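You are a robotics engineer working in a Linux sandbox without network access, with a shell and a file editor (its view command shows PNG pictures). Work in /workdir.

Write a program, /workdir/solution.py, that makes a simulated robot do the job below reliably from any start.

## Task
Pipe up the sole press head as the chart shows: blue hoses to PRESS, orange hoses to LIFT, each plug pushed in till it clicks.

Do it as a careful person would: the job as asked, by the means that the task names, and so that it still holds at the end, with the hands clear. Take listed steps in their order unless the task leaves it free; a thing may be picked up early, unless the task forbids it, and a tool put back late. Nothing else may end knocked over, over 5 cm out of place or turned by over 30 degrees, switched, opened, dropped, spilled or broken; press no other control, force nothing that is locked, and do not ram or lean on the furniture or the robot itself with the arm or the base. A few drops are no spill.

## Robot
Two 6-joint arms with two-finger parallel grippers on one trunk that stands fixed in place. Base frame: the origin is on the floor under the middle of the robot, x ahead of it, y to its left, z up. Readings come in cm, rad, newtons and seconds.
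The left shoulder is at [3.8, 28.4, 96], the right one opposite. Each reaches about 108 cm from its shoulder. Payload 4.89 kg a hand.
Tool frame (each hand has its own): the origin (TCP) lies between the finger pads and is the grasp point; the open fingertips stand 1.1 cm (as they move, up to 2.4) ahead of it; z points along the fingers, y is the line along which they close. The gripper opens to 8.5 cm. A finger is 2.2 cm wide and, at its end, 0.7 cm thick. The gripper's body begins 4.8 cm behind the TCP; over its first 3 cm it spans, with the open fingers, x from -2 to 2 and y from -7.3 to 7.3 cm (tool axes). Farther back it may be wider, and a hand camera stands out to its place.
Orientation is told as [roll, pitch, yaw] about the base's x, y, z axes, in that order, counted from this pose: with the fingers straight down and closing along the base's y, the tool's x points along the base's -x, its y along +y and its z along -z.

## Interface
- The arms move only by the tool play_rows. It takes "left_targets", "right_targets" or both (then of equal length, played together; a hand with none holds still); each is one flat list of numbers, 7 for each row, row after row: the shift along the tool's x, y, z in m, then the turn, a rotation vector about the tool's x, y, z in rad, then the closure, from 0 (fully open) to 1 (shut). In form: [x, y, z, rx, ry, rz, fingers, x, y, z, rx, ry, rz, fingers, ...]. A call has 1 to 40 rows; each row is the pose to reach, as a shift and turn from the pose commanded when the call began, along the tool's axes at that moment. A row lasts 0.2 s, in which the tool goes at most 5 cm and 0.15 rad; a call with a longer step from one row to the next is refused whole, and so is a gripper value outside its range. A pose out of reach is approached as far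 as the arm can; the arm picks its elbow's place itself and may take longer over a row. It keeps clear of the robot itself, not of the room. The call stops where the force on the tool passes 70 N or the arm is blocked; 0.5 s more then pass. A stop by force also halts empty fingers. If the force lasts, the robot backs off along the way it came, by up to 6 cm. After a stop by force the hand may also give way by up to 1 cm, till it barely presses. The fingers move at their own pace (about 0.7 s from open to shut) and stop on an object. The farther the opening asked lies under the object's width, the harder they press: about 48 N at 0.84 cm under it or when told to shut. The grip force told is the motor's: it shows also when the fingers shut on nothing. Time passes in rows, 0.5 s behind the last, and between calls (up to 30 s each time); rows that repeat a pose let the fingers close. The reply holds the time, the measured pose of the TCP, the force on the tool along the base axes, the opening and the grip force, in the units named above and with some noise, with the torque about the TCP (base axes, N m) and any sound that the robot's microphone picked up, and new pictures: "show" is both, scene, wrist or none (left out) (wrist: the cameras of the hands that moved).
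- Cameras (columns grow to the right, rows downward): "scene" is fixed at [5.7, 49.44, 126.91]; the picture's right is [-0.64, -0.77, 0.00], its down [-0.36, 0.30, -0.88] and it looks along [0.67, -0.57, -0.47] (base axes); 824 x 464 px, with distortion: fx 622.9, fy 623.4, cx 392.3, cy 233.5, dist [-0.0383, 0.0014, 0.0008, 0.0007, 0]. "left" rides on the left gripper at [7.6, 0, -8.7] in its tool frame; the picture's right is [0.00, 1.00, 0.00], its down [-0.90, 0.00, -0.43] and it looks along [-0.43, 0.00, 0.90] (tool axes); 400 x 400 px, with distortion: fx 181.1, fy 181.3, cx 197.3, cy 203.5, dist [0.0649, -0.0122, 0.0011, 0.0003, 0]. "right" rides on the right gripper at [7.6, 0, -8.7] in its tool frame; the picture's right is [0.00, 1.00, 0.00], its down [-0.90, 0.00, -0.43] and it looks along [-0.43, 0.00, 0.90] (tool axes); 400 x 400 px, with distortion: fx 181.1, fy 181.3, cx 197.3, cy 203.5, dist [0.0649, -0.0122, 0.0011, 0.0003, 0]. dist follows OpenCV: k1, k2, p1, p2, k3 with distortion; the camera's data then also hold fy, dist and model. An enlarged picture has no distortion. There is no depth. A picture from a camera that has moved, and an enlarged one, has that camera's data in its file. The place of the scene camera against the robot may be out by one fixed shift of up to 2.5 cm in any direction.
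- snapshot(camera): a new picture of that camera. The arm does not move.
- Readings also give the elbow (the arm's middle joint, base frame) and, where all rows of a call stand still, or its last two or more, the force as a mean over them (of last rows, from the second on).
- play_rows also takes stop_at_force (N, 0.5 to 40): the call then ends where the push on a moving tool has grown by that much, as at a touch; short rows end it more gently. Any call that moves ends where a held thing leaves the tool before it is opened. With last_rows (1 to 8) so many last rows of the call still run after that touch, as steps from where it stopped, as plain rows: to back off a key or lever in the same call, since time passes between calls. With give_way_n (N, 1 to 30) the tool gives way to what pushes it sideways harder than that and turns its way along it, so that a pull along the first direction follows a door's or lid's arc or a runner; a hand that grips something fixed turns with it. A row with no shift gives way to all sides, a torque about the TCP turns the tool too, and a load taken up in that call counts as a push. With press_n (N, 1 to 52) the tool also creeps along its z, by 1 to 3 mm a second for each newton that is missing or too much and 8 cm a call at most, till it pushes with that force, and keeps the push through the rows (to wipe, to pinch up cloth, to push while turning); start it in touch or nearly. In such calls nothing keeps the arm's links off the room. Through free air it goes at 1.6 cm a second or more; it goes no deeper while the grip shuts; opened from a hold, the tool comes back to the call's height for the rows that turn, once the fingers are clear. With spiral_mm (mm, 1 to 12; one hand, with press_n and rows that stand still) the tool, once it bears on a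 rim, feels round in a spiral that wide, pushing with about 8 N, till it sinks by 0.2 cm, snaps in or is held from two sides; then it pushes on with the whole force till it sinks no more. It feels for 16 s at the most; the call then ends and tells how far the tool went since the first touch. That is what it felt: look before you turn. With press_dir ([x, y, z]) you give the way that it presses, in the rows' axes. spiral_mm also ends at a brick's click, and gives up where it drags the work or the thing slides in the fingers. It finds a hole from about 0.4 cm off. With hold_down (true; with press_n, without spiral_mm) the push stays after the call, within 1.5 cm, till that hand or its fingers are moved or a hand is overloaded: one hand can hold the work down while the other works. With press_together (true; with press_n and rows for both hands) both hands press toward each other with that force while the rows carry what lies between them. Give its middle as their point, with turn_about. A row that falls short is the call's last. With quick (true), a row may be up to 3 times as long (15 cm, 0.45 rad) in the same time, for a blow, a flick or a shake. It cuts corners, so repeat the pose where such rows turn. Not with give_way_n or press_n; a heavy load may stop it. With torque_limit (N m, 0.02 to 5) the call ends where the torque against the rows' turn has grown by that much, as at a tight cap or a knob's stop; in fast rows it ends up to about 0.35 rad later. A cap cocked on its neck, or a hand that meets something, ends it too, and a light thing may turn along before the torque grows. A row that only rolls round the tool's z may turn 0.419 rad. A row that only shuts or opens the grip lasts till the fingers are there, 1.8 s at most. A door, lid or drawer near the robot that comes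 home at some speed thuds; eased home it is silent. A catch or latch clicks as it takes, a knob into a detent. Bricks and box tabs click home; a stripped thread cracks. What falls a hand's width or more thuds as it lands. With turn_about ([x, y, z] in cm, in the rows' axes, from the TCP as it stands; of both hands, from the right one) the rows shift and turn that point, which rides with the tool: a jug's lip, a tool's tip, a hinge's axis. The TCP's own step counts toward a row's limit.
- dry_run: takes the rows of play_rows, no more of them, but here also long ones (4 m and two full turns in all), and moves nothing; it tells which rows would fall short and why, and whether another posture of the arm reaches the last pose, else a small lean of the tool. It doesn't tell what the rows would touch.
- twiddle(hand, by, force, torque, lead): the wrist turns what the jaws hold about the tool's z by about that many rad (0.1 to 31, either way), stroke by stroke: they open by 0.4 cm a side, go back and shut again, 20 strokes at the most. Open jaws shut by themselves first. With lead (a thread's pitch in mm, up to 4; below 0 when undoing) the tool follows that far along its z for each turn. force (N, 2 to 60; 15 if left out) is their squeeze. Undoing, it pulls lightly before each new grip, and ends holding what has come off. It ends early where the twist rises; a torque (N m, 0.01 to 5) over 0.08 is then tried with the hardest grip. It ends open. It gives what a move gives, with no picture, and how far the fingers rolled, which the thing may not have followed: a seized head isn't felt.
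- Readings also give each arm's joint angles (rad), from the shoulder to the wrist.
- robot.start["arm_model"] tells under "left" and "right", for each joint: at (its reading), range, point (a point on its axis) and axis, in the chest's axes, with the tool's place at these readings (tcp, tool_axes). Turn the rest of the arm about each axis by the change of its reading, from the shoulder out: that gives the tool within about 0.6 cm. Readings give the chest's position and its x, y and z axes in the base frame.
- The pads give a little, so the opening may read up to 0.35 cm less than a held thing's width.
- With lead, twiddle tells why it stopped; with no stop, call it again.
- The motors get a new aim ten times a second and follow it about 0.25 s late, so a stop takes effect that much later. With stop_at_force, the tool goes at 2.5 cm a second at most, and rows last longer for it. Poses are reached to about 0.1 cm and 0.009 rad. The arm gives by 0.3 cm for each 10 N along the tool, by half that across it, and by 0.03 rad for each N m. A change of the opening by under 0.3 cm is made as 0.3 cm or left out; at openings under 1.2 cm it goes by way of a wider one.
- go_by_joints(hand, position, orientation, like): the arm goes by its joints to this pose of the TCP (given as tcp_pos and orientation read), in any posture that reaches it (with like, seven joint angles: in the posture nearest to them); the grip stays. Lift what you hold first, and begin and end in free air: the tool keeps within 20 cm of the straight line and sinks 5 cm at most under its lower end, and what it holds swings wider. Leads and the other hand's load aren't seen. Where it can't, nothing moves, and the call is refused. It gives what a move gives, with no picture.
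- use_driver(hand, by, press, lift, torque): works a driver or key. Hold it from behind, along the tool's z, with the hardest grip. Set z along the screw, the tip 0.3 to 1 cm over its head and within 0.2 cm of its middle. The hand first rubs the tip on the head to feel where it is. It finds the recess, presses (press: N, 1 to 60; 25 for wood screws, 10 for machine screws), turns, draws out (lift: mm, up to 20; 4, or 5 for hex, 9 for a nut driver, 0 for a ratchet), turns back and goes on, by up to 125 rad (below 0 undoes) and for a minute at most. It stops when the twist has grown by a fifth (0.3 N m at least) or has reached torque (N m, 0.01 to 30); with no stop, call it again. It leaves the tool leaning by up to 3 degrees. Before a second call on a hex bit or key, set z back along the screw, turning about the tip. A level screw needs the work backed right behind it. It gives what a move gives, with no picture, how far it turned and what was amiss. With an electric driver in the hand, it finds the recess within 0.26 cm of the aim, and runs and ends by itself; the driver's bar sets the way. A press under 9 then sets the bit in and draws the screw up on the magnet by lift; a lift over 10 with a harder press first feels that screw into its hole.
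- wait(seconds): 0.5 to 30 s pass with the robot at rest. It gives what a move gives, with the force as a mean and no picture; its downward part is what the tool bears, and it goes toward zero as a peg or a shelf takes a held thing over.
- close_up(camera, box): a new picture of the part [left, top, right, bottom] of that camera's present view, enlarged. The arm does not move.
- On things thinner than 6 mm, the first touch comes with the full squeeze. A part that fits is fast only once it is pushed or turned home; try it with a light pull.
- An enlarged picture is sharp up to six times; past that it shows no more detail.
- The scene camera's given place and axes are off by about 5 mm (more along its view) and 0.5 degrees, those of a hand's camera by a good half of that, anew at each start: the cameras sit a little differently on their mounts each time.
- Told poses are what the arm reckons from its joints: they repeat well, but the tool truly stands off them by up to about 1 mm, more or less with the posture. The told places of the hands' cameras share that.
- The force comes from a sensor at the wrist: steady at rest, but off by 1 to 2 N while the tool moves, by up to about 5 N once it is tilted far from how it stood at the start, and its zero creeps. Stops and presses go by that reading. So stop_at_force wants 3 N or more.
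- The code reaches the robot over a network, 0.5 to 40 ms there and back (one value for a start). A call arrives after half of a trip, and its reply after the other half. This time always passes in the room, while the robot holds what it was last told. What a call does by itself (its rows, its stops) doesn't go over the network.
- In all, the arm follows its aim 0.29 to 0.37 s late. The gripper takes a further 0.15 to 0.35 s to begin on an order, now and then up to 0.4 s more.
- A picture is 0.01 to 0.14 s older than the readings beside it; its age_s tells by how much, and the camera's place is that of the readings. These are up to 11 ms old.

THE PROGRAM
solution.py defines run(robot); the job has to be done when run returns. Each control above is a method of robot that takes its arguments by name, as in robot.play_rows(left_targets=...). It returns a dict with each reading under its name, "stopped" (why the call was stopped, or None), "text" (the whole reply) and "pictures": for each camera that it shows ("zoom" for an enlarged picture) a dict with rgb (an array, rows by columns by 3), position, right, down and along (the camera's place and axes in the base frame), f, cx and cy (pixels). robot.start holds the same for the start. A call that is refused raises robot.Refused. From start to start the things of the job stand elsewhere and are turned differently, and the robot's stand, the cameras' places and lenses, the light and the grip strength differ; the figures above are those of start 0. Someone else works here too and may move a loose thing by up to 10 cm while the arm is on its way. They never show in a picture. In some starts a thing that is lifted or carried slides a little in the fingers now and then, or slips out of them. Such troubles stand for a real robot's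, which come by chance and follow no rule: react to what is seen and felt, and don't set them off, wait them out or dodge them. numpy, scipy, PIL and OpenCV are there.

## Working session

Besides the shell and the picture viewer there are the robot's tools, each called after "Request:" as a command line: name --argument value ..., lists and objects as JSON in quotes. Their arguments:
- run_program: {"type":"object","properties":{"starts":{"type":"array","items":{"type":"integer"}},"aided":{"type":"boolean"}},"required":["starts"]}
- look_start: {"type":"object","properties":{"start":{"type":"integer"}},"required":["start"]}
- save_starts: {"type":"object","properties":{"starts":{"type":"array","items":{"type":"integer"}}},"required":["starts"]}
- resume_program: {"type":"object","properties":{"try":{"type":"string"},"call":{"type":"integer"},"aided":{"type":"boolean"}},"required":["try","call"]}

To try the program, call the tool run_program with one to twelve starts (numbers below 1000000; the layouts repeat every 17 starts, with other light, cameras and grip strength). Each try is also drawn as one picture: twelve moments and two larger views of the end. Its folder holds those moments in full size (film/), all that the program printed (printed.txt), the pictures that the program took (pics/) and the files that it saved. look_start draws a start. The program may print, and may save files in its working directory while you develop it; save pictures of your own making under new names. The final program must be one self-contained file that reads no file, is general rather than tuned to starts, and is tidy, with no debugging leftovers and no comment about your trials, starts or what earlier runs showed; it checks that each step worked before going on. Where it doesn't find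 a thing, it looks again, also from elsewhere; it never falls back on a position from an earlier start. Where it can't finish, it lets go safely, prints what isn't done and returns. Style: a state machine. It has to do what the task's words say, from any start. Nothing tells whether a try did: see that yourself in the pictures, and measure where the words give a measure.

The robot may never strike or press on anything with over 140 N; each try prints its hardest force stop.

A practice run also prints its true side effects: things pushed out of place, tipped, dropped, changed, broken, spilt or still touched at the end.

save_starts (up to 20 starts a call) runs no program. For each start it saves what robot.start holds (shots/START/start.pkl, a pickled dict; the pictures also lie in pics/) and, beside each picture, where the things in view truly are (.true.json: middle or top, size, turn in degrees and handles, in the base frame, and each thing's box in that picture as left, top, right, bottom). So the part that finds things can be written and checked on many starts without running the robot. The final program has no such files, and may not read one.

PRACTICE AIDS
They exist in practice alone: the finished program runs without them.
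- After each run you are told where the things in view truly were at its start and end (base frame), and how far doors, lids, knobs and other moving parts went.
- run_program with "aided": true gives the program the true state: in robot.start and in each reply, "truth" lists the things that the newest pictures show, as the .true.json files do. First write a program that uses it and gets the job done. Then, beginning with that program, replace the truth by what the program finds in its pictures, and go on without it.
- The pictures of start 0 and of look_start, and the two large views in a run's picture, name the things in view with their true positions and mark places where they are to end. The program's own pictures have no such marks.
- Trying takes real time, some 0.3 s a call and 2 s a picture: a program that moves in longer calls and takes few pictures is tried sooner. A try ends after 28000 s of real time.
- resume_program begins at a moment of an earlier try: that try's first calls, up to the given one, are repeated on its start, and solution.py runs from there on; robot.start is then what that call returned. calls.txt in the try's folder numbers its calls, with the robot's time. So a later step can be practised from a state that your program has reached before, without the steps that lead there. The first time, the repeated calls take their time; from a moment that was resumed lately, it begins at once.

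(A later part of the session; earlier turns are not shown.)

```bash
cd /workdir; cat src/a_core.py src/dbg.py src/b_hand.py src/c_robot.py
```

```text
"""Pipe up the sole press head: six hoses from the manifold to the cylinders, as the chart shows.

Each hose is lifted off the table and passed between the hands until each hand holds one plug
upright; then the plugs are pushed home one after the other.  Lengths are in cm, in the base frame.
"""
import itertools
import math

import cv2
import numpy as np
from scipy import ndimage
from scipy.optimize import least_squares
from scipy.spatial.transform import Rotation

UP = np.array([0.0, 0.0, 1.0])
AHEAD = np.array([1.0, 0.0, 0.0])
HANDS = ('left', 'right')
OTHER = {'left': 'right', 'right': 'left'}
SIDE = {'left': 1.0, 'right': -1.0}
TOOL_ZERO = np.diag([-1.0, 1.0, -1.0])


# ---------------------------------------------------------------- geometry

def unit(v):
    v = np.asarray(v, float)
    return v / np.linalg.norm(v)


def turn(vector):
    return Rotation.from_rotvec(vector).as_matrix()


def turn_vector(matrix):
    return Rotation.from_matrix(matrix).as_rotvec()


def angle(a, b):
    """Degrees between two directions."""
    return math.degrees(math.acos(np.clip(unit(a) @ unit(b), -1, 1)))


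def level(degrees):
    """The level direction that lies so many degrees left of straight ahead."""
    return np.array([math.cos(math.radians(degrees)), math.sin(math.radians(degrees)), 0.0])


def axes(z, x):
    """Axes (as columns) with z as given and x as near to the given x as can be."""
    z = unit(z)
    y = unit(np.cross(z, x))
    return np.column_stack([np.cross(y, z), y, z])


def leaning(heading, tilt):
    """Tool axes with the fingers tilted from straight down toward a heading, camera underneath."""
    s, c = math.sin(math.radians(tilt)), math.cos(math.radians(tilt))
    return axes(s * level(heading) - c * UP, -c * level(heading) - s * UP)


class Pose:
    """A place and its axes."""

    def __init__(self, p, R):
        self.p, self.R = np.array(p, float), np.array(R, float)

    def __matmul__(self, other):
        return Pose(self.world(other.p), self.R @ other.R)

    def inverse(self):
        return Pose(-self.R.T @ self.p, self.R.T)

    def world(self, points):
        return np.asarray(points, float) @ self.R.T + self.p

    def local(self, points):
        return (np.asarray(points, float) - self.p) @ self.R

    def shifted(self, by):
        return Pose(self.p + by, self.R)

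    def toward(self, goal, part):
        return Pose(self.p + part * (goal.p - self.p), self.R @ turn(part * turn_vector(self.R.T @ goal.R)))


def camera_pose(picture):
    R = np.column_stack([picture['right'], picture['down'], picture['along']])
    return Pose(picture['position'], Rotation.from_matrix(R).as_matrix())


class View:
    """An undistorted picture with its camera.

    `fix` corrects the camera's told place; `blockers` are balls (middle, radius) that stand in its view.
    """

    def __init__(self, picture, fix=None, blockers=()):
        self.blockers = blockers
        self.rgb = np.asarray(picture['rgb'], np.float32)
        self.f = picture['f']
        self.centre = np.array([picture['cx'], picture['cy']])
        self.told = camera_pose(picture)
        self.pose = self.told if fix is None else self.told @ fix

    def project(self, points, pose=None):
        q = (pose or self.pose).local(points)
        return self.centre + self.f * q[..., :2] / np.maximum(q[..., 2:], 0.1)

    def ray(self, pixel):
        return self.pose.R @ unit([*((np.asarray(pixel) - self.centre) / self.f), 1])

    def at_height(self, pixel, z):
        ray = self.ray(pixel)
        return self.pose.p + ray * (z - self.pose.p[2]) / ray[2]

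    def scale(self, point):
        """Pixels to the cm at a point."""
        return self.f / self.pose.local(point)[2]

    def shows(self, points, margin=2):
        uv = self.project(points)
        size = np.array(self.rgb.shape[1::-1])
        return np.all((uv > margin) & (uv < size - 1 - margin), -1) & (self.pose.local(points)[..., 2] > 1)

    def sample(self, points, image=None):
        """The picture's values at a two-dimensional array of points."""
        uv = self.project(points).astype(np.float32)
        return cv2.remap(self.rgb if image is None else image, uv[..., 0], uv[..., 1], cv2.INTER_LINEAR)


def crossing(rays):
    """The point nearest to some (origin, direction) rays, and by how much the worst one misses it."""
    across = [np.eye(3) - np.outer(d, d) for _, d in rays]
    point = np.linalg.lstsq(sum(across), sum(m @ o for m, (o, _) in zip(across, rays)), rcond=None)[0]
    return point, max(np.linalg.norm(m @ (point - o)) for m, (o, _) in zip(across, rays))


import pickle as _pk, time as _time, os as _os
class _Dbg:
    n = 0
    t0 = _time.time()
    def picture(self, body, hand, picture, tag):
        self.n += 1
        _os.makedirs('d', exist_ok=True)
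        name = f'd/{self.n:03d}_{tag}_{hand.name[0]}'
        with open(name + '.pkl', 'wb') as f:
            _pk.dump(dict(picture=picture, hand=hand.name, fix=(hand.fix.p, hand.fix.R), pose=(hand.pose.p, hand.pose.R), mount=(hand.mount.p, hand.mount.R), width=hand.width,
                          other=(body.hands[OTHER[hand.name]].pose.p, body.hands[OTHER[hand.name]].pose.R), t=body.reply.get('t')), f)
        cv2.imwrite(name + '.jpg', picture['rgb'][..., ::-1])
    def scene(self, body, tag):
        self.n += 1
        _os.makedirs('d', exist_ok=True)
        r = body.robot.snapshot(camera='scene')
        cv2.imwrite(f'd/{self.n:03d}_{tag}_s.jpg', r['pictures']['scene']['rgb'][..., ::-1])
        return r.get('truth')
    def short(self, body, rows):
        self.log('  short:', body.reply['stopped'], [(h.name, h.pose.p, p[-1].p, h.force) for h, p in rows.items()])
    def log(self, *a):
        def f(x):
            if isinstance(x, np.ndarray): return '[' + ' '.join(f'{v:.2f}' for v in x.ravel()) + ']'
            if isinstance(x, (float, np.floating)): return f'{x:.2f}'
            if isinstance(x, (list, tuple)): return '(' + ' '.join(map(f, x)) + ')'
            return str(x)
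        with open('log.txt', 'a') as o: o.write(f'{_time.time() - self.t0:4.0f} #{self.n} ' + ' '.join(map(f, a)) + '\n')
DBG = _Dbg()
DBG.limit = 2
DBG.extra = lambda r: [l for l in r['text'].split('\n') if not l.startswith(('t:', 'left_', 'right_', 'chest', 'left joints', 'right joints'))] + [k for k in r if not k.startswith(('left', 'right', 'chest')) and k not in ('t', 'text', 'stopped', 'pictures')]

# ---------------------------------------------------------------- arms

class Arm:
    """Closed-form kinematics of one arm with its elbow up, from the robot's own arm model."""

    def __init__(self, model, chest):
        point = np.array(model['point']) + chest
        axis = np.array(model['axis'])
        self.base = point[0]
        self.mirror = -np.sign(point[0][1])
        self.upper = np.linalg.norm(np.cross(point[3] - point[1], axis[1]))
        self.fore = np.linalg.norm(np.cross(point[4] - point[3], axis[1]))
        self.offset = abs((point[5] - point[0]) @ axis[1])
        self.link = abs((point[6] - point[5]) @ axis[5])
        self.hand = abs((np.array(model['tcp']) + chest - point[5]) @ axis[6])
        self.range = np.array(model['range'])

    def solve(self, pose):
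        """(joint angles, reach to spare, places of elbow and wrist joints), or None out of reach."""
        z = pose.R[:, 2]
        wrist3 = pose.p - self.hand * z
        d = wrist3 - self.base
        bearing = math.atan2(d[1], d[0]) - self.mirror * math.asin(self.offset / max(math.hypot(*d[:2]), self.offset))
        out = np.array([math.cos(bearing), math.sin(bearing), 0])
        aside = np.array([-out[1], out[0], 0])
        link = unit(np.cross(z, aside))
        wrist2 = wrist3 - self.link * link
        a, b = (wrist2 - self.base) @ out, wrist2[2] - self.base[2]
        spare = self.upper + self.fore - math.hypot(a, b)
        if spare <= 0:
            return None
        elbow = math.acos(max(-1, (a * a + b * b - self.upper ** 2 - self.fore ** 2) / (2 * self.upper * self.fore)))
        lift = math.atan2(a, b) - math.atan2(self.fore * math.sin(elbow), self.upper + self.fore * math.cos(elbow))
        q = [self.mirror * bearing, lift, 0, elbow,
             lift + elbow + math.pi / 2 - math.atan2(link @ out, link[2]),
             math.acos(self.mirror * z @ aside),
             self.mirror * math.atan2(pose.R[:, 1] @ link, -pose.R[:, 0] @ link)]
        joints = [self.base + self.upper * (math.sin(lift) * out + math.cos(lift) * UP),
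                  wrist2 - self.mirror * self.offset * aside, wrist2, wrist3]
        return np.array(q), spare, np.array(joints)

    def reaches(self, pose, spare=1.0):
        """Whether the pose is in easy reach, clear of joint limits and of the straight wrist."""
        found = self.solve(pose)
        if found is None:
            return False
        q = found[0]
        inside = (q > self.range[:, 0] + 0.1) & (q < self.range[:, 1] - 0.1)
        return found[1] >= spare and inside[[0, 1, 3, 4, 6]].all() and math.sin(q[5]) > 0.35


class Hand:
    """What is known of one hand: where it was sent, its opening, its camera and what it holds."""

    def __init__(self, name, start):
        self.name = name
        self.arm = Arm(start['arm_model'][name], np.array(start['chest position']))
        self.read(start)
        self.aim = self.pose
        self.opening = self.width
        self.lens = {k: v for k, v in start['pictures'][name].items() if k != 'rgb'}
        self.size = start['pictures'][name]['rgb'].shape[1::-1]
        self.mount = self.pose.inverse() @ camera_pose(self.lens)
        self.fix = Pose(np.zeros(3), np.eye(3))
        self.plug = None

    def read(self, reply):
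        R = Rotation.from_euler('xyz', reply[self.name + '_orientation']).as_matrix() @ TOOL_ZERO
        self.pose = Pose(reply[self.name + '_tcp_pos'], R)
        self.width = reply[self.name + '_gripper_width']
        self.force = np.array(reply.get(self.name + '_mean force', reply[self.name + '_wrist_force']))

    def eye_at(self, eye, R):
        """The tool pose with these axes that puts the camera at a place."""
        return Pose(np.asarray(eye) - R @ self.mount.p, R)

    def way_to(self, goal, start=None):
        """Poses that lead to a goal without rolling the wrist past its stop."""
        start = start or self.aim
        middle = start.toward(goal, 0.5)
        solved = [self.arm.solve(pose) for pose in (start, middle, goal)]
        if any(found is None for found in solved):
            return [goal]
        first, half, last = (found[0][6] for found in solved)
        if abs(last - first) < 2.6:
            return [goal]
        return [Pose(middle.p, middle.R @ turn([0, 0, self.arm.mirror * ((first + last) / 2 - half)])), goal]


class Body:
    """The robot's controls, in terms of poses and views."""

    def __init__(self, robot):
        self.robot = robot
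        self.hands = {name: Hand(name, robot.start) for name in HANDS}
        self.reply = robot.start

    def take(self, reply):
        self.reply = reply
        for hand in self.hands.values():
            hand.read(reply)

    def play(self, rows, **options):
        """Play {hand: [poses]}; true if every hand got to its last pose."""
        targets = {}
        for hand, poses in rows.items():
            flat = []
            for pose in poses:
                step = hand.aim.inverse() @ pose
                flat += [*step.p / 100, *turn_vector(step.R), 1 - min(hand.opening, 8.5) / 8.5]
            targets[hand.name + '_targets'] = [float(v) for v in flat]
        self.take(self.robot.play_rows(**targets, **options))
        arrived = not self.reply['stopped']
        for hand, poses in rows.items():
            there = np.linalg.norm(hand.pose.p - poses[-1].p) < 0.4 and not self.reply['stopped']
            hand.aim = poses[-1] if there and 'press_n' not in options else hand.pose
            arrived = arrived and there
        if not arrived and 'press_n' not in options and 'stop_at_force' not in options: DBG.short(self, rows)
        return arrived

    def move(self, ways, step=3.5, **options):
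        """Move hands together; ways is {hand: pose or list of poses}, in straight legs."""
        ways = {hand: [hand.aim] + (way if isinstance(way, list) else [way]) for hand, way in ways.items()}
        rows = {hand: [] for hand in ways}
        for leg in range(1, max(map(len, ways.values()))):
            ends = {hand: (way[min(leg, len(way)) - 1], way[min(leg, len(way) - 1)]) for hand, way in ways.items()}
            count = max(max(math.ceil(np.linalg.norm(b.p - a.p) / step),
                            math.ceil(np.linalg.norm(turn_vector(a.R.T @ b.R)) / 0.13), 1) for a, b in ends.values())
            for hand, (a, b) in ends.items():
                rows[hand] += [a.toward(b, (i + 1) / count) for i in range(count)]
        total = len(next(iter(rows.values())))
        return all(self.play({hand: poses[i:i + 20] for hand, poses in rows.items()}, **options)
                   for i in range(0, total, 20))

    def fingers(self, hand, opening):
        hand.opening = opening
        self.play({hand: [hand.aim]})

    def wait(self, seconds):
        self.take(self.robot.wait(seconds=seconds))

    def look(self, hand, points, margin=1.0, tag='v'):
        """An enlarged view from a hand's camera that takes in these points and a margin around them."""
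        lens = hand.lens
        q = (hand.pose @ hand.mount @ hand.fix).local(np.atleast_2d(points))
        depth = np.maximum(q[:, 2:], 3)
        xy = np.clip(np.vstack([(q[:, :2] - margin) / depth, (q[:, :2] + margin) / depth]), -1.3, 1.3)
        r2 = np.sum(xy ** 2, 1, keepdims=True)
        k1, k2 = lens.get('dist', (0, 0))[:2]
        uv = xy * (1 + k1 * r2 + k2 * r2 ** 2) * lens['f'] + [lens['cx'], lens['cy']]
        size = np.array(hand.size)
        side = np.clip(np.ptp(uv, axis=0).max(), size.min() / 6, size.min() - 2)
        corner = np.clip((uv.min(0) + uv.max(0) - side) / 2, 0, size - side)
        box = [int(v) for v in (*corner, *(corner + side))]
        picture = self.robot.close_up(camera=hand.name, box=box)['pictures']['zoom']
        DBG.picture(self, hand, picture, tag)
        fingers = [(hand.pose.world(ball[:3]), ball[3]) for ball in hand_balls(hand.width) if ball[2] > -8]
        return View(picture, hand.fix, fingers)
```

```bash
cd /workdir; cat src/h_job.py src/g_world.py
```

```text
# ---------------------------------------------------------------- the job

GRIP_ANGLE = 35.0


def grip_frame(degrees):
    """Where a well-taken plug sits in the tool frame, when it slants so much from the fingers."""
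    a = math.radians(degrees)
    along, across = np.array([math.sin(a), 0, math.cos(a)]), np.array([math.cos(a), 0, -math.sin(a)])
    return Pose(np.array([1.1, 0, FINGERTIP]) - 0.8 * along - 0.2 * across, axes(along, across))


class Job(Body):

    def __init__(self, robot):
        super().__init__(robot)
        self.left, self.right = self.hands['left'], self.hands['right']
        self.world = None
        self.todo = []
        self.done = []

    def go(self, goals, **options):
        return self.move({hand: hand.way_to(goal) for hand, goal in goals.items()}, **options)

    def parked(self, hand):
        return Pose([52, SIDE[hand.name] * 36, 110], TOOL_ZERO)

    # -- survey

    def survey(self):
        for hand in self.hands.values():
            hand.opening = 8.5
        self.go({self.left: self.left.eye_at([68, 3, 110], leaning(0, 8)), self.right: self.parked(self.right)})
        head = find_head(self.look(self.left, [[62, 20, 80], [96, -20, 80]], tag='over'), np.arange(70, 92, 1.0))
        DBG.log('head', head.p)
        self.world = World(head)
        tiles = []
        for hand in (self.left, self.right):
            s = SIDE[hand.name]
            at = self.world.at
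            views = []
            for eye, R in ((at(0, s * 3, 32), leaning(0, 12)), (at(-12, s * 2, 27), leaning(0, 32)),
                           (at(6, s * 24, 30), leaning(-s * 80, 32))):
                self.go({hand: hand.eye_at(eye, R), self.hands[OTHER[hand.name]]: self.parked(self.hands[OTHER[hand.name]])})
                views.append(self.look(hand, head.world(MOUTHS), 1.5, tag='cal'))
            hand.head = head
            for within in (0.9, 0.4):
                sightings = []
                for view in views:
                    view.pose = view.told @ hand.fix
                    pixels = [find_mouth(view, mouth, within) for mouth in hand.head.world(MOUTHS)]
                    seen = [i for i, pixel in enumerate(pixels) if pixel is not None]
                    sightings.append((view, MOUTHS[seen], np.array([pixels[i] for i in seen])))
                hand.head, hand.fix, miss = adjust(hand.head, sightings)
            DBG.log('cal', hand.name, [len(x[1]) for x in sightings], hand.head.p, hand.fix.p, np.degrees(turn_vector(hand.fix.R)), miss * 1000)
            self.go({hand: hand.eye_at(at(2, s * 12, 36), leaning(0, 52))})
            view = self.look(hand, [at(40, 26, 10), at(40, -30, 10)], tag='chart')
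            tiles.append((view, find_tiles(view)))
        chart, pitch = locate_chart(tiles)
        self.world = World(self.left.head.toward(self.right.head, 0.5))
        self.world.add_chart(chart, pitch)
        view = self.look(hand, chart.world(np.array([[0, 0, 0], [1.5, 5, 0]]) * pitch), 2.5, tag='list')
        use_of = {colour: use for use, colour in COLOUR_OF.items()}
        self.todo = [(row + 1, (read_letter(view, chart, pitch, row), use_of[tiles[1][1][row][1]])) for row in range(6)]
        self.todo.sort(key=lambda link: ('BAC'.index(link[1][0]), link[1][1] != 'LIFT'))
        DBG.log('chart', chart.p, self.todo)
        self.go({hand: self.parked(hand)})
        return self.find

    # -- picking a hose off the bench

    def grasps(self, hand, spot, room):
        """(cost, tool pose, opening) of the ways to take a spot."""
        opening = min(3.2, 2 * (room - 0.9))
        if opening < (2.3 if spot.thick else 1.3):
            return
        out = unit((spot.place - hand.arm.base) * [1, 1, 0])
        for lean, sign in itertools.product((0, 8, 15, 22), (-1, 1)):
            R = axes(-UP + math.tan(math.radians(lean)) * out, sign * spot.way)
            roll = abs(R[2, 1])
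            if roll > (0.38 if spot.thick else 0.12):
                continue
            low = roll * (opening / 2 + 0.7) + abs(R[2, 0]) * 1.1
            tip = spot.place + R[:, 2] * (self.world.bench + low - spot.place[2]) / R[2, 2]
            pose = Pose(tip - FINGERTIP * R[:, 2], R)
            if not all(hand.arm.reaches(p) for p in (pose, pose.shifted(-8 * R[:, 2]))):
                continue
            if self.world.clearance(pose, opening) < 0.5:
                continue
            cost = 20 * spot.covered + 0.5 * (34 - spot.length) + 3 * (not spot.thick) + 0.15 * lean + 8 * roll + (sign > 0) + 2 * (3.2 - opening)
            yield cost, pose, opening

    def find(self):
        self.link = self.todo[0]
        self.colour = COLOUR_OF[self.link[1][1]]
        at = self.world.at
        options = []
        for x in (-3, 11):
            for hand in self.hands.values():
                hand.opening = 8.5
            self.go({hand: hand.eye_at(at(x, SIDE[hand.name] * 34, 36), leaning(0, 14)) for hand in self.hands.values()})
            for hand in self.hands.values():
                s = SIDE[hand.name]
                view = self.look(hand, [at(x - 5, s * 17, 0), at(x + 30, s * 52, 0), at(x - 5, s * 52, 0)], tag='bench')
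                bench = Bench(view, at(x + 13, s * 36, 0), (21, 24), self.world.hidden)
                options += [(cost, hand, spot, pose, opening) for spot in bench.spots(self.colour)
                            for cost, pose, opening in self.grasps(hand, spot, bench.room(spot))]
            if options and min(option[0] for option in options) < 10:
                break
        cost, self.holder, self.spot, self.grasp, opening = min(options, key=lambda option: option[0])
        self.holder.opening = opening
        DBG.log('pick', self.link, self.holder.name, cost, self.spot.place, self.spot.thick, self.spot.length, self.grasp.R[:, 2])
        return self.pick

    def pick(self):
        hand, spot = self.holder, self.spot
        other = self.hands[OTHER[hand.name]]
        self.go({hand: self.grasp.shifted(-9 * self.grasp.R[:, 2] + 3 * UP), other: self.parked(other)})
        view = self.look(hand, spot.place, 7, tag='pick')
        bench = Bench(view, spot.place * [1, 1, 0] + self.world.bench * UP, 9, self.world.hidden)
        near = [s for s in bench.spots(self.colour) if s.thick == spot.thick and np.linalg.norm(s.place - spot.place) < 1.5]
        DBG.log('  near', [(s.place, s.way) for s in near], spot.way)
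        pose = self.grasp
        down = pose.R[:, 2]
        self.go({hand: pose.shifted(-1.2 * down)})
        self.move({hand: pose.shifted(0.6 * down)}, step=0.3, stop_at_force=4)
        DBG.log('  touch', (hand.pose.p - pose.p) @ down, self.reply['stopped'] is not None, hand.force)
        self.move({hand: hand.pose.shifted(0.2 * UP)})
        self.fingers(hand, 0)
        DBG.log('  width', hand.width, hand.force)
        self.station = self.choose_station(hand)
        self.move({hand: hand.aim.shifted(14 * UP - 6 * down * [1, 1, 0])}, step=2.5)
        self.move({hand: hand.aim.shifted(16 * UP)}, step=2.5)
        heading = -SIDE[hand.name] * 65
        R = leaning(heading, 20)
        if pose.R[:, 0] @ spot.way > 0:
            R = R @ turn([0, 0, math.pi])
        self.go({hand: Pose(self.station - 7.5 * level(heading) + (spot.length - 4) * UP, R)}, step=2.5)
        return self.take_end

    def choose_station(self, hand):
        s = SIDE[hand.name]
        far = self.hands[OTHER[hand.name]]
        for x in range(8, -6, -1):
            station = self.world.at(x, s * 28, 10)
            if far.arm.reaches(Pose(station, leaning(s * 48, 32)), 4):
                break
        self.near = hand
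        return station

    # -- taking the hanging end

    def take_end(self):
        holder = self.holder
        hand = self.hands[OTHER[holder.name]]
        s = SIDE[self.near.name]
        heading = -s * 65 if hand is self.near else s * 48
        hand.opening = 4.5
        views = []
        for aside in (-7, 7):
            eye = self.station - 20 * level(heading) + aside * level(heading + 90) * -s + 14 * UP
            self.go({hand: hand.eye_at(eye, leaning(heading, 45))})
            if not views:
                self.wait(2.5)
            views.append(self.look(hand, self.station, 9, tag='hang'))
        plugs = find_plugs(views, self.colour, self.station, 12)
        DBG.log('hang', hand.name, self.station, [(p.p - self.station, p.R[:, 2], m) for p, m in plugs])
        plugs = [p for p, _ in plugs if p.p[2] > self.world.bench + 3.5]
        plug = min(plugs, key=lambda p: p.p[2])
        def grip(plug):
            return Pose(plug.p, axes(plug.R[:, 2], -level(heading))) @ grip_frame(GRIP_ANGLE).inverse()
        self.go({hand: grip(plug).shifted(-5 * level(heading) + 1.0 * UP)})
        views.append(self.look(hand, plug.p, 3.5, tag='pre'))
        better, match = fit_plug(views, self.colour, plug)
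        DBG.log('  pre', better.p - plug.p, better.R[:, 2], match, 'tilt', angle(grip(better).R[:, 2], -UP))
        self.move({hand: grip(better)}, step=1.5)
        self.look(hand, better.p, 3.0, tag='at')
        self.fingers(hand, 0)
        hand.plug = grip_frame(GRIP_ANGLE)
        self.look(hand, better.p, 3.0, tag='held')
        DBG.scene(self, 'took')
        DBG.log('  width', hand.width)
        return self.carry if holder.plug else self.pass_over

    def pass_over(self):
        old = self.holder
        hand = self.hands[OTHER[old.name]]
        s = SIDE[old.name]
        heading = s * 48
        high = Pose(self.station - 7 * level(heading) + 23 * UP, leaning(heading, 65))
        aside = Pose(self.station + 15 * level(s * 100) + 16 * UP, old.aim.R)
        self.move({old: [aside.shifted(5 * UP), aside], hand: [hand.aim.shifted(3 * UP), high]}, step=2.5)
        DBG.scene(self, 'pass')
        self.fingers(old, 4.5)
        self.go({old: Pose(self.station - 16 * level(-s * 65) + 16 * UP, leaning(-s * 65, 45))})
        self.holder = hand
        return self.take_end

    # -- plugging in

    def over(self, hand, socket, heading, height):
        """The tool pose that holds the hand's plug upright with its tip at a height over a mouth."""
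        mouth = hand.head.world(SOCKETS[socket])
        return Pose(mouth + (height + TIP[2]) * UP, axes(-UP, -level(heading))) @ hand.plug.inverse()

    def carry(self):
        port, inlet = self.link
        outer = self.left if inlet[0] == 'A' or (inlet[0] == 'B' and port >= 4) else self.right
        inner = self.hands[OTHER[outer.name]]
        s = SIDE[outer.name]
        self.ends = [(outer, inlet, -s * 90), (inner, port, s * 10)]
        far, near = self.hands[OTHER[self.near.name]], self.near
        k = SIDE[near.name]
        middle = self.station + 20 * UP
        def held(hand, place, heading):
            return Pose(place, axes(-UP, -level(heading))) @ hand.plug.inverse()
        self.move({near: [near.aim.shifted(8 * level(k * 110) + 4 * UP), held(near, middle + 9 * level(k * 85), -k * 65)],
                   far: [far.aim, held(far, middle - 9 * level(k * 85), k * 48)]}, step=2.5)
        DBG.scene(self, 'both')
        first = self.over(outer, inlet, -s * 90, 18)
        mouth = outer.head.world(SOCKETS[inlet])
        wait = held(inner, mouth + 16 * level(-s * 135) + 22 * UP, s * 10)
        self.move({outer: first, inner: wait}, step=2.5)
        DBG.scene(self, 'over')
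        self.move({outer: self.over(outer, inlet, -s * 90, 5), inner: wait.shifted(-8 * UP)}, step=2.5)
        self.look(inner, (outer.pose @ outer.plug).p, 3.5, tag='cross')
        return self.insert

    def insert(self):
        hand, socket, heading = self.ends.pop(0)
        if not self.ends:
            self.move({hand: self.over(hand, socket, heading, 12)}, step=2.5)
            self.move({hand: self.over(hand, socket, heading, 5)}, step=2.5)
        mouth = hand.head.world(SOCKETS[socket])
        view = self.look(hand, mouth, 2, tag='mouth')
        pixel = find_mouth(view, mouth, 0.5)
        DBG.log('insert', hand.name, socket, 'mouth', pixel is not None and view.at_height(pixel, mouth[2]) - mouth, hand.width)
        self.move({hand: self.over(hand, socket, heading, 0.6)}, step=2)
        self.look(hand, mouth + 1.5 * UP, 3.5, tag='hover')
        f0 = hand.force
        def tip():
            return (hand.pose @ hand.plug).world(TIP) - mouth
        self.move({hand: self.over(hand, socket, heading, -1.4)}, step=0.25, stop_at_force=5)
        DBG.log('  down', tip(), hand.force - f0, self.reply['stopped'])
        way = [float(v) for v in hand.aim.R.T @ -UP]
        if tip()[2] > -0.25:
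            self.play({hand: [hand.aim] * 3}, press_n=12, spiral_mm=4, press_dir=way)
            DBG.log('  spiral', tip(), hand.force - f0, self.reply['stopped'], DBG.extra(self.reply))
        for force in (20, 32, 45):
            self.play({hand: [hand.aim] * 6}, press_n=force, press_dir=way)
            DBG.log('  press', force, tip(), hand.force - f0, self.reply['stopped'], DBG.extra(self.reply))
            if 'click' in self.reply['text']:
                break
        self.look(hand, mouth + 1.5 * UP, 3.5, tag='pressed')
        self.fingers(hand, 3.0)
        DBG.log('  open', tip(), hand.force - f0)
        hand.plug = None
        back = hand.aim.shifted(-5 * level(heading) + 2 * UP)
        self.move({hand: back}, step=2)
        self.look(hand, mouth + 1.5 * UP, 3.5, tag='left')
        self.move({hand: back.shifted(-6 * level(heading) + 18 * UP)}, step=3)
        DBG.scene(self, 'in')
        if self.ends:
            self.go({hand: self.parked(hand)})
            return self.insert
        self.done.append(self.todo.pop(0))
        self.go({self.left: self.left.eye_at(self.world.at(0, 3, 38), leaning(0, 12)), self.right: self.parked(self.right)})
        self.look(self.left, self.world.head.world(MOUTHS), 7, tag='top')
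        self.go({self.left: self.parked(self.left)})
        DBG.scene(self, 'after')
        return self.find if self.todo and len(self.done) < DBG.limit else None


def run(robot):
    job = Job(robot)
    state = job.survey
    while state:
        state = state()

# ---------------------------------------------------------------- keeping clear

# Boxes (low corner, high corner) in the head's frame: the plate, the manifold and the cylinders.
HEAD_BOXES = [((-4.9, -17.2, -6.1), (28.7, 17.2, -5.0)), ((-3.7, -14.2, -6.1), (4.6, 14.2, 0.0))] + [
    ((6.0, y - 2.4, -6.1), (27.5, y + 2.4, 1.6)) for y in (-12, 0, 12)]
# The card around its top tile, in tile pitches, with the prop behind it.
CHART_BOX = ((-6.1, -1.9, 0.0), (4.2, 6.0, 2.0))
FINGERTIP = 2.35


def hand_balls(opening):
    """Balls (x, y, z, radius) in the tool frame that cover a hand, its camera and its wrist."""
    w = opening / 2
    balls = [(x, s * (w + 0.35), z, 0.55) for s in (-1, 1) for x in (-0.6, 0.6) for z in (1.8, 0.8, -0.3)]
    balls += [ball for s in (-1, 1) for ball in ((0, s * (w + 1.2), -2.2, 1.5), (0, s * (w + 2.2), -4.5, 2.0),
                                                 (0, s * 4, -7.5, 2.6))]
    balls += [(0, 0, -7, 2.5), (0, 0, -10, 4), (0, 0, -14, 4.2), (0, 0, -19, 4.5), (0, 0, -24, 6),
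              (8.3, 0, -10, 2.7), (5, 0, -12.5, 2), (-5.2, 0, -12.5, 2.8)]
    return np.array(balls, float)


def box_distance(points, box):
    low, high = np.array(box)
    beyond = np.maximum(low - points, points - high)
    return np.linalg.norm(np.maximum(beyond, 0), axis=-1) + np.minimum(beyond.max(-1), 0)


def behind_box(eye, points, box):
    """Which points a box hides from an eye, or holds; all in the box's frame."""
    with np.errstate(divide='ignore', invalid='ignore'):
        low, high = ((np.array(corner) - eye) / (points - eye) for corner in box)
    enter, leave = np.minimum(low, high).max(-1), np.maximum(low, high).min(-1)
    return (enter < leave) & (enter < 1) & (leave > 0)


class World:
    """The fixed things: the press head, the bench under it and the chart."""

    def __init__(self, head):
        self.head = head
        self.bench = head.p[2] - MOUTH_OVER_BENCH
        self.solids = [(head, box) for box in HEAD_BOXES]

    def add_chart(self, chart, pitch):
        self.solids.append((chart, np.array(CHART_BOX) * pitch))

    def at(self, x, y, height):
        """A place given along the head's axes and over the bench."""
        return self.head.world([x, y, height - MOUTH_OVER_BENCH])

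    def hidden(self, view, points):
        """Which points a hand's camera can't see, for its own fingers or for the fixed things."""
        rays = points - view.pose.p
        rays /= np.linalg.norm(rays, axis=-1, keepdims=True)
        hidden = np.zeros(points.shape[:-1], bool)
        for middle, radius in view.blockers:
            way = middle - view.pose.p
            hidden |= rays @ way > math.sqrt(way @ way - radius ** 2)
        for pose, box in self.solids:
            hidden |= behind_box(pose.local(view.pose.p), pose.local(points), np.array(box) + [[-0.3], [0.3]])
        return hidden

    def clearance(self, pose, opening):
        """The gap between a hand and the fixed things; the fingers may come down on the bench."""
        balls = hand_balls(opening)
        points, radius = pose.world(balls[:, :3]), balls[:, 3]
        gaps = [box_distance(solid.local(points), box) - radius for solid, box in self.solids]
        return min(np.min(gaps), np.min((points[:, 2] - radius - self.bench)[radius > 1]))
```

```bash
cd /workdir; cat src/d_rig.py src/e_see.py src/f_plug.py; cat dev/ld.py dev/mont.py
```

```text
# ---------------------------------------------------------------- seeing the press head

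# Mouths of the sockets in the head's own frame: its origin is the middle of the row of manifold
# mouths, x runs toward the cylinders and y toward port 1.
SOCKETS = {port: (0.0, 15.4 - 4.4 * port, 0.0) for port in range(1, 7)}
SOCKETS.update({(letter, use): (x, y, 1.6) for letter, y in zip('ABC', (12.0, 0.0, -12.0))
                for use, x in (('PRESS', 9.0), ('LIFT', 17.5))})
MOUTHS = np.array(list(SOCKETS.values()))
MOUTH_OVER_BENCH = 6.1
COLOUR_OF = {'PRESS': 'blue', 'LIFT': 'orange'}


def flat_grid(middle, half, pitch):
    """Level grid of points around a middle; rows run along x and columns along y."""
    half = np.broadcast_to(half, 2)
    xs, ys = (np.arange(-round(h / pitch), round(h / pitch) + 1) * pitch for h in half)
    return np.stack([*np.meshgrid(xs, ys, indexing='ij'), np.zeros((len(xs), len(ys)))], -1) + middle


def roundness(image, radius, rings):
    """For each pixel, the share of the variation in a disc around it that depends on the radius alone."""
    n = int(radius)
    r = np.hypot(*np.mgrid[-n:n + 1, -n:n + 1])
    kernels = [np.clip(1 - abs(r * rings / radius - i), 0, 1) * np.clip(radius - r, 0, 1) for i in range(rings + 1)]
    disc = sum(kernels)
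    image = image - image.mean((0, 1))

    def mean(values, kernel):
        return cv2.filter2D(values, -1, (kernel / kernel.sum()).astype(np.float32))

    level_of_disc = mean(image, disc) ** 2
    between = sum(mean(image, k) ** 2 * (k.sum() / disc.sum()) for k in kernels) - level_of_disc
    total = mean(image ** 2, disc) - level_of_disc
    return between.sum(-1) / (total.sum(-1) + 60)


def find_mouth(view, guess, within=0.6):
    """The pixel at the centre of the socket mouth near a guessed place, or None."""
    pitch, radius = 0.03, 0.75
    grid = flat_grid(guess, within + radius + 2 * pitch, pitch)
    if not view.shows(flat_grid(guess, 1.0, 1.0)).all():
        return None
    edge = round(radius / pitch) + 1
    score = roundness(view.sample(grid), radius / pitch, 12)[edge:-edge, edge:-edge]
    i, j = np.unravel_index(score.argmax(), score.shape)
    if score[i, j] < 0.5 or not (0 < i < len(score) - 1 and 0 < j < len(score) - 1):
        return None
    offset = [(a - c) / (2 * (a - 2 * b + c)) for a, b, c in (score[i - 1:i + 2, j], score[i, j - 1:j + 2])]
    return view.project(grid[i + edge, j + edge] + pitch * np.array([*offset, 0]))


def find_head(view, heights):
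    """The pose of the press head, from the pattern of round mouths in a view from above, or None."""
    pitch = 0.1
    plane = np.mean(heights)
    grid = flat_grid(view.at_height((np.array(view.rgb.shape[1::-1]) - 1) / 2, plane), 32, pitch)
    score = roundness(view.sample(grid), 0.75 / pitch, 5) * view.shows(grid)
    peaks = np.argwhere((score == ndimage.maximum_filter(score, 15)) & (score > 0.3))
    peaks = sorted(map(tuple, peaks), key=lambda ij: -score[ij])[:40]
    if len(peaks) < 8:
        return None
    pixels = view.project(np.array([grid[ij] for ij in peaks]))
    best, best_count = None, 7.0
    for z in heights:
        spots = np.array([view.at_height(pixel, z + MOUTHS[-1, 2]) for pixel in pixels])
        for a, b in itertools.permutations(spots, 2):
            if abs(np.linalg.norm(a - b) - 12) > 0.4 or angle(a - b, [0, 1, 0]) > 45:
                continue
            R = axes(UP, np.cross(a - b, UP))
            for mouth in itertools.product('AB', COLOUR_OF):
                head = Pose(a - R @ SOCKETS[mouth], R)
                miss = np.linalg.norm(view.project(head.world(MOUTHS))[:, None] - pixels, axis=2).min(1)
                count = np.clip(1 - (miss / view.scale(a) / 0.9) ** 2, 0, 1).sum()
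                if count > best_count:
                    best, best_count = head, count
    return best


def adjust(head, sightings):
    """Fit the head's pose and one camera's mount to its sightings (view, points of the head, pixels)."""
    def unpack(x):
        return Pose(head.p + x[:3], turn(x[3] * UP) @ head.R), Pose(x[4:7], turn(x[7:]))

    def misses(x):
        pose, fix = unpack(x)
        seen = [(view.project(pose.world(points), view.told @ fix) - pixels).ravel() / view.f / 0.0015
                for view, points, pixels in sightings]
        return np.concatenate(seen + [x[4:7] / 0.25, x[7:] / 0.005])

    fit = least_squares(misses, np.zeros(10), loss='soft_l1', x_scale='jac')
    return (*unpack(fit.x), 0.0015 * np.median(abs(fit.fun[:-6])))


# ---------------------------------------------------------------- seeing colours and the chart

def tint(rgb, colour):
    """How much of a hose colour each pixel has, in grey levels."""
    r, g, b = np.moveaxis(rgb, -1, 0)
    return np.minimum(r - g, 1.5 * (g - b)) if colour == 'orange' else b - np.maximum(r, g)


def purity(rgb, colour):
    """The tint as a share of the brightness: about 0.4 on a hose and under 0.15 on the bench."""
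    return tint(rgb, colour) / (rgb.max(-1) + 15)


def colour_mask(rgb, colour, least=0.22):
    return (purity(cv2.GaussianBlur(rgb, (0, 0), 0.7), colour) > least).astype(np.uint8)


def disc(diameter):
    size = max(3, int(diameter) | 1)
    return cv2.getStructuringElement(cv2.MORPH_ELLIPSE, (size, size))


def blobs(mask, least=4):
    """The pixels (column, row) of each connected part of a mask."""
    count, labels, stats, _ = cv2.connectedComponentsWithStats(mask)
    found = []
    for i in range(1, count):
        x, y, w, h, area = stats[i]
        if area >= least:
            found.append(np.argwhere(labels[y:y + h, x:x + w] == i)[:, ::-1] + np.array([x, y], float))
    return found


def long_axis(points):
    """The direction in which points spread most, and their spreads from least to most."""
    values, vectors = np.linalg.eigh(np.cov(points.T))
    return vectors[:, -1], np.sqrt(np.maximum(values, 1e-9))


def find_tiles(view):
    """Pixels and colours of the chart's column of six numbered tiles, top one first, or None."""
    spots = []
    for colour in COLOUR_OF.values():
        mask = cv2.morphologyEx(colour_mask(view.rgb, colour), cv2.MORPH_CLOSE, disc(3))
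        for blob in blobs(mask, 40):
            hull = cv2.convexHull(blob.astype(np.float32))
            moments = cv2.moments(hull)
            spread = long_axis(blob)[1]
            if moments['m00'] > 50 and spread[1] < 2 * spread[0]:
                spots.append((np.array([moments['m10'], moments['m01']]) / moments['m00'], moments['m00'], colour))
    best, best_size = None, 0
    for first, second in itertools.permutations(spots, 2):
        column, step = [first, second], second[0] - first[0]
        if not 1.0 < np.linalg.norm(step) / math.sqrt(first[1]) < 1.8:
            continue
        while len(column) < 6:
            near = min(spots, key=lambda spot: np.linalg.norm(spot[0] - column[-1][0] - step))
            if np.linalg.norm(near[0] - column[-1][0] - step) > 0.2 * np.linalg.norm(step):
                break
            step = near[0] - column[-1][0]
            column.append(near)
        sizes = [spot[1] for spot in column]
        falls = view.ray(first[0])[2] - view.ray(column[-1][0])[2] > 0.1
        if len(column) == 6 and falls and max(sizes) < 2.2 * min(sizes) and sum(sizes) > best_size:
            best, best_size = column, sum(sizes)
    return best and [(pixel, colour) for pixel, _, colour in best]


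def locate_chart(sightings):
    """From two (view, tiles): the chart's pose (at the top tile; x right, y down) and the tiles' pitch."""
    found = [crossing([(view.pose.p, view.ray(tiles[i][0])) for view, tiles in sightings]) for i in range(6)]
    if max(miss for _, miss in found) > 0.6:
        return None
    step, top = np.polyfit(range(6), [point for point, _ in found], 1)
    right = unit(np.cross(UP, step))
    return Pose(top, np.column_stack([right, unit(step), np.cross(right, unit(step))])), np.linalg.norm(step)


def read_letter(view, chart, pitch, row):
    """The letter beside a tile, told by its holes: none in a C, one in an A and two in a B."""
    across, down = np.meshgrid(np.arange(0.35, 1.5, 0.01), np.arange(-0.45, 0.45, 0.01) + row)
    grey = view.sample(chart.world(np.stack([across, down, 0 * down], -1) * pitch)).max(-1)
    grey = cv2.GaussianBlur(grey, (0, 0), 1.0)
    ink = (grey < (np.percentile(grey, 3) + np.percentile(grey, 70)) / 2).astype(np.uint8)
    letters = [blob for blob in blobs(ink, 150) if blob[:, 0].min() > 0 and 25 < np.ptp(blob[:, 1]) < 65]
    if not letters:
        return None
    blob = min(letters, key=lambda b: b[:, 0].min()).astype(int)
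    letter = np.zeros_like(ink)
    letter[blob[:, 1], blob[:, 0]] = 1
    holes = blobs((ndimage.binary_fill_holes(letter) & (letter == 0)).astype(np.uint8), 8)
    return {0: 'C', 1: 'A', 2: 'B'}.get(len(holes))


# ---------------------------------------------------------------- seeing hoses and plugs

# A plug's pose is the middle of its hexagonal body, with z toward the tip of its stem.
HALF_BODY, PLUG_RADIUS, STEM, TUBE = 1.3, 0.808, 1.4, 0.6
PLUG_CORNERS = np.array([[PLUG_RADIUS * math.cos(k * math.pi / 3), PLUG_RADIUS * math.sin(k * math.pi / 3), z]
                         for z in (-HALF_BODY, HALF_BODY) for k in range(6)])
TIP = np.array([0, 0, HALF_BODY + STEM])


def plug_blobs(view, colour, near):
    """Patches of a hose colour that are as thick and as large as a plug near a place: (pixel, direction)."""
    scale = view.scale(near)
    mask = cv2.morphologyEx(colour_mask(view.rgb, colour), cv2.MORPH_OPEN, disc(0.85 * scale))
    return [(blob.mean(0), long_axis(blob)[0]) for blob in blobs(mask, 1.5 * scale ** 2) if len(blob) < 12 * scale ** 2]


def outline_edges(view, colour, plug, reach):
    """Where the picture has the edge of the colour near the plug's outline.

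    Gives the corner numbers at both ends of each sampled side, the pixels found, and the share found.
    """
    corners = view.project(plug.world(PLUG_CORNERS))
    hull = cv2.convexHull(corners.astype(np.float32), returnPoints=False).ravel()
    scale = view.scale(plug.p)
    sides, starts, normals = [], [], []
    for a, b in zip(hull, np.roll(hull, -1)):
        along = corners[b] - corners[a]
        count = round(np.linalg.norm(along) / scale / 0.15)
        for k in range(count):
            normal = unit([along[1], -along[0]])
            sides.append((a, b))
            starts.append(corners[a] + along * (k + 0.5) / count)
            normals.append(normal * np.sign(normal @ (corners[a] - corners.mean(0))))
    sides, starts, normals = np.array(sides), np.array(starts), np.array(normals)
    pitch, width = 0.02, 6
    offsets = np.arange(-round(reach / pitch) - 2 * width, round(reach / pitch) + 2 * width + 1) * pitch * scale
    uv = (starts[:, None] + normals[:, None] * offsets[:, None]).astype(np.float32)
    rgb = cv2.remap(view.rgb, uv[..., 0], uv[..., 1], cv2.INTER_LINEAR)
    fall = -ndimage.gaussian_filter1d(tint(rgb, colour), width / 2, axis=1, order=1)
    pure = ndimage.uniform_filter1d(purity(rgb, colour), width, axis=1)
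    inside, outside = pure[:, width // 2:-7 * width // 2], pure[:, 7 * width // 2:-width // 2]
    fall = fall[:, 2 * width:-2 * width] * ((inside > 0.2) & (outside < 0.6 * inside))
    best = fall.argmax(1)
    good = (fall.max(1) > 0.8) & (best > 0) & (best < fall.shape[1] - 1)
    pixels = starts + normals * offsets[best + 2 * width, None]
    return sides[good], pixels[good], len(good)


def fit_plug(views, colour, guess):
    """Fit the plug's outline to several views; gives its pose and the worst view's share of matched outline."""
    plug = guess
    for reach in (0.6, 0.4, 0.2, 0.12):
        edges = [outline_edges(view, colour, plug, reach) for view in views]
        if min(len(pixels) for _, pixels, _ in edges) < 8:
            return plug, 0.0
        start = plug

        def posed(x):
            return Pose(start.p + x[:3], start.R @ turn(x[3:]))

        def misses(x):
            found = []
            for view, (sides, pixels, _) in zip(views, edges):
                corners = view.project(posed(x).world(PLUG_CORNERS))
                along, off = corners[sides[:, 1]] - corners[sides[:, 0]], pixels - corners[sides[:, 0]]
                found.append((along[:, 0] * off[:, 1] - along[:, 1] * off[:, 0])
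                             / np.linalg.norm(along, axis=1) / view.scale(start.p))
            return found

        x = least_squares(lambda x: np.concatenate(misses(x) + [0.05 * x]), np.zeros(6),
                          loss='cauchy', f_scale=reach / 3, max_nfev=15).x
        plug = posed(x)
    return plug, min(np.sum(abs(miss) < 0.08) / total for miss, (_, _, total) in zip(misses(x), edges))


def find_plugs(views, colour, near, within):
    """The plugs around a place that two views agree on, with stems downward: (pose, share of outline matched)."""
    found = []
    for pair in itertools.product(*(plug_blobs(view, colour, near) for view in views[:2])):
        middle, miss = crossing([(view.pose.p, view.ray(pixel)) for view, (pixel, _) in zip(views, pair)])
        if miss > 0.4 or np.linalg.norm(middle - near) > within:
            continue
        planes = [np.cross(view.ray(pixel), view.ray(pixel + way)) for view, (pixel, way) in zip(views, pair)]
        axis = unit(np.cross(*planes))
        fits = [fit_plug(views, colour, Pose(middle, axes(z, [1, 0.1, 0]))) for z in (-np.sign(axis[2]) * axis, -UP)]
        plug, match = max(fits, key=lambda fit: fit[1])
        if match > 0.45:
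            found.append((plug, match))
    return found


class Spot:
    """A place on a lying hose where it could be taken.

    `way` runs along the hose toward its longer part, which is `length` long from here.
    """

    def __init__(self, colour, place, way, thick, length, covered):
        self.colour, self.place, self.way = colour, place, way
        self.thick, self.length, self.covered = thick, length, covered


def walk_along(mask, start):
    """Steps from a pixel to every pixel of a mask, along the mask (-1 where it doesn't lead)."""
    steps = np.full(mask.shape, -1)
    front = np.zeros_like(mask)
    front[start] = 1
    shapes = (disc(3), np.ones((3, 3), np.uint8))
    for count in itertools.count():
        if not front.any():
            return steps
        steps[front > 0] = count
        front = cv2.dilate(front, shapes[count % 2]) & mask & (steps < 0)


class Bench:
    """A view laid flat on the bench top, with the hoses that lie there."""

    PITCH = 0.1

    def __init__(self, view, middle, half, hidden):
        self.grid = flat_grid(middle + 0.45 * UP, half, self.PITCH)
        self.top = middle[2]
        self.rgb = view.sample(self.grid)
        self.seen = view.shows(self.grid) & ~hidden(view, self.grid)
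        self.masks = {colour: colour_mask(self.rgb, colour) & self.seen for colour in COLOUR_OF.values()}
        self.taken = sum(self.masks.values()) > 0

    def place(self, pixel):
        return self.grid[0, 0] + self.PITCH * np.array([pixel[1], pixel[0], 0])

    def spots(self, colour):
        """Places to take the hoses of a colour."""
        cm = 1 / self.PITCH
        mask = self.masks[colour]
        thick = cv2.morphologyEx(mask, cv2.MORPH_OPEN, disc(1.1 * cm))
        plugs = [blob for blob in blobs(thick, 2.6 * cm * cm) if len(blob) < 8 * cm * cm]
        bodies = np.zeros_like(mask)
        for blob in plugs:
            bodies[tuple(blob.astype(int).T[::-1])] = 1
        found = []
        for tube in blobs(mask & ~cv2.dilate(bodies, disc(0.7 * cm)), 0.6 * cm * cm):
            ends = []
            for blob in plugs:
                off = tube - blob.mean(0)
                distance = np.linalg.norm(off, axis=1)
                stub = off[distance < distance.min() + 0.8 * cm].mean(0)
                if distance.min() < 2.9 * cm and abs(unit(stub) @ long_axis(blob)[0]) > 0.88:
                    ends.append((blob.mean(0), unit(stub), tube[distance.argmin()]))
            if ends:
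                found += self.spots_on(colour, tube, ends)
        return found

    def spots_on(self, colour, tube, ends):
        """Places to take one stretch of tube, or the plugs at its ends (middle, way to the tube, its start)."""
        cm = 1 / self.PITCH
        corner = tube.min(0)
        index = tuple((tube - corner).astype(int).T[::-1])
        mask = np.zeros(np.ptp(tube, axis=0).astype(int)[::-1] + 1, np.uint8)
        mask[index] = 1
        along = walk_along(mask, tuple((ends[0][2] - corner).astype(int)[::-1]))[index] / cm
        whole = len(ends) == 2 and 24 < along.max() < 40
        length = along.max() if whole else 32.0
        found = [Spot(colour, self.place(middle) + 0.25 * UP, np.array([way[1], way[0], 0]), True, length + 2, not whole)
                 for middle, way, _ in ends]
        for s in np.arange(2.5, along.max() - 2, 1.5):
            before, here, after = (tube[abs(along - s - d) < 0.4] for d in (-1, 0, 1))
            if len(here) < 0.9 * cm * cm and long_axis(here)[1][1] < 0.4 * cm:
                way = unit(after.mean(0) - before.mean(0)) * (1 if s < length / 2 else -1)
                found.append(Spot(colour, self.place(here.mean(0)) - 0.15 * UP, np.array([way[1], way[0], 0]),
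                                  False, max(s, length - s), not whole))
        return found

    def room(self, spot):
        """How far to both sides of a spot the bench is bare for the fingers, from its middle."""
        aside = np.cross(UP, spot.way)
        own = 1.2 if spot.thick else 0.75
        for distance in np.arange(own, 3.5, 0.1):
            points = spot.place + np.array([s * distance * aside + t * spot.way
                                            for s in (-1, 1) for t in np.arange(-1.3, 1.31, 0.1)])
            i, j = np.round((points - self.grid[0, 0])[:, :2] / self.PITCH).astype(int).T
            inside = (i >= 0) & (j >= 0) & (i < self.taken.shape[0]) & (j < self.taken.shape[1])
            if not inside.all() or self.taken[i, j].any():
                return distance
        return 3.5

import glob, pickle, sys, time, os
sys.path.insert(0,'/workdir/dev')
src=''.join(open(f).read() for f in sorted(glob.glob('/workdir/src/[a-z]_*.py')))
class DBG:
    @staticmethod
    def log(*a): pass
exec(compile(src,'src','exec'))
np.set_printoptions(precision=2,suppress=True,linewidth=200)
def LD(pat, fix=True):
    out=[]
    for f in sorted(glob.glob('/workdir/runs/'+pat+'.pkl')):
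        d=pickle.load(open(f,'rb')); v=View(d['picture'],Pose(*d['fix']) if fix else None); v.blockers=[(Pose(*d['pose']).world(b[:3]),b[3]) for b in hand_balls(d['width']) if b[2]>-8]; v.d=d; v.name=os.path.basename(f)[:-4]; v.hand=d['hand']; out.append(v)
    return out
def show(ims,cols,name='m',sc=1):
    ims=[np.clip(i,0,255).astype(np.uint8) for i in ims]; ims=[np.dstack([i]*3) if i.ndim==2 else i for i in ims]
    H=max(i.shape[0] for i in ims);W=max(i.shape[1] for i in ims)
    ims=[cv2.copyMakeBorder(i,0,H-i.shape[0],0,W-i.shape[1],0) for i in ims]
    while len(ims)%cols: ims.append(ims[0]*0)
    m=np.vstack([np.hstack(ims[i:i+cols]) for i in range(0,len(ims),cols)])
    if sc!=1: m=cv2.resize(m,None,fx=sc,fy=sc,interpolation=cv2.INTER_AREA if sc<1 else cv2.INTER_CUBIC)
    cv2.imwrite(f'/workdir/view/{name}.png',m[...,::-1])
import sys, cv2, numpy as np
# usage: mont.py out cols scale files...
out,cols,sc=sys.argv[1],int(sys.argv[2]),float(sys.argv[3])
ims=[]
import os
for f in sys.argv[4:]:
    im=cv2.imread(f)
    if im is None: continue
    im=cv2.resize(im,None,fx=sc,fy=sc,interpolation=cv2.INTER_CUBIC if sc>1 else cv2.INTER_AREA)
    cv2.putText(im,os.path.basename(f)[:-4],(3,14),0,.5,(0,255,0),1); ims.append(im)
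H=max(i.shape[0] for i in ims);W=max(i.shape[1] for i in ims)
ims=[cv2.copyMakeBorder(i,0,H-i.shape[0],0,W-i.shape[1],0) for i in ims]
while len(ims)%cols: ims.append(ims[0]*0)
cv2.imwrite('/workdir/view/'+out+'.png',np.vstack([np.hstack(ims[i:i+cols]) for i in range(0,len(ims),cols)]))
```

```bash
cd /workdir; cat runs/008_start0/log.txt; cat runs/008_start0/printed.txt | tail -20; cat runs/008_start0/calls.txt | cut -c1-150; cd dev; python3 mont.py m 3 1 ../runs/008_start0/d/01[4-8]*.jpg ../runs/008_start0/d/02[12]*.jpg; python3 - <<'E'
import cv2,numpy as np
a=[cv2.imread(f'/workdir/runs/008_start0/d/{n}') for n in ('019_took_s.jpg','020_pass_s.jpg')]
cv2.imwrite('/workdir/view/s.png',np.vstack(a))
E
```

```text
   3 #1 head [67.98 -0.22 80.00]
  13 #4 cal left (12 11 11) [68.57 0.00 80.10] [0.04 0.32 0.38] [-0.22 0.02 0.32] 0.11
  31 #8 cal right (11 11 11) [68.58 -0.10 80.22] [0.10 -0.00 0.47] [0.21 -0.20 -0.25] 0.21
  36 #10 chart [112.94 -15.22 94.70] ((5 (B LIFT)) (2 (B PRESS)) (3 (A LIFT)) (1 (A PRESS)) (6 (C LIFT)) (4 (C PRESS)))
  43 #12 pick (5 (B LIFT)) left 0.55 [72.69 23.68 74.76] True 32.90 [0.00 -0.00 -1.00]
  47 #13   near (([72.59 24.14 74.76] [-0.10 0.99 0.00])) [-0.09 1.00 0.00]
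  51 #13   touch 0.05 True [-0.20 0.20 0.30]
  53 #13   width 1.61 [0.30 -0.10 -0.81]
  97 #15 hang right [76.63 27.94 84.06] (([-0.46 -1.51 -1.12] [-0.12 -0.01 -0.99] 0.71))
 100 #16   pre [0.03 0.02 -0.11] [-0.10 0.01 -0.99] 0.54 tilt 32.06
 108 #19   width 1.47
 154 #22 hang left [76.63 27.94 84.06] ()
Traceback (most recent call last):
  File "solution.py", line 1050, in run
    state = state()
  File "solution.py", line 941, in take_end
    plug = min(plugs, key=lambda p: p.p[2])
ValueError: min() iterable argument is empty
1 2.3 s play_rows
2 2.3 s close_up
3 3.8 s play_rows
4 3.8 s close_up
5 5.1 s play_rows
6 5.1 s close_up
7 8.0 s play_rows
8 8.0 s close_up
9 13.5 s play_rows
10 13.5 s close_up
11 16.9 s play_rows
12 16.9 s close_up
13 18.4 s play_rows
14 18.4 s close_up
15 21.2 s play_rows
16 21.3 s close_up
17 26.6 s play_rows
18 26.7 s close_up
19 26.7 s close_up
20 29.6 s play_rows
21 31.7 s play_rows
22 31.7 s close_up
23 32.0 s close_up
24 35.6 s play_rows
25 35.6 s close_up
26 37.1 s play_rows
27 39.0 s play_rows
28 39.8 s play_rows
29 41.3 s play_rows
30 43.1 s play_rows
31 45.2 s play_rows
32 49.9 s play_rows
33 51.1 s play_rows
34 55.7 s play_rows
35 58.7 s wait
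36 58.8 s close_up
37 60.4 s play_rows
38 60.5 s close_up
39 62.0 s play_rows
40 62.0 s close_up
41 63.5 s play_rows
42 63.6 s close_up
43 65.2 s play_rows
44 65.3 s close_up
45 65.3 s snapshot
46 68.8 s play_rows
47 68.8 s snapshot
48 70.3 s play_rows
49 72.6 s play_rows
50 74.7 s play_rows
51 77.7 s wait
52 77.8 s close_up
53 80.1 s play_rows
54 80.1 s close_up
```

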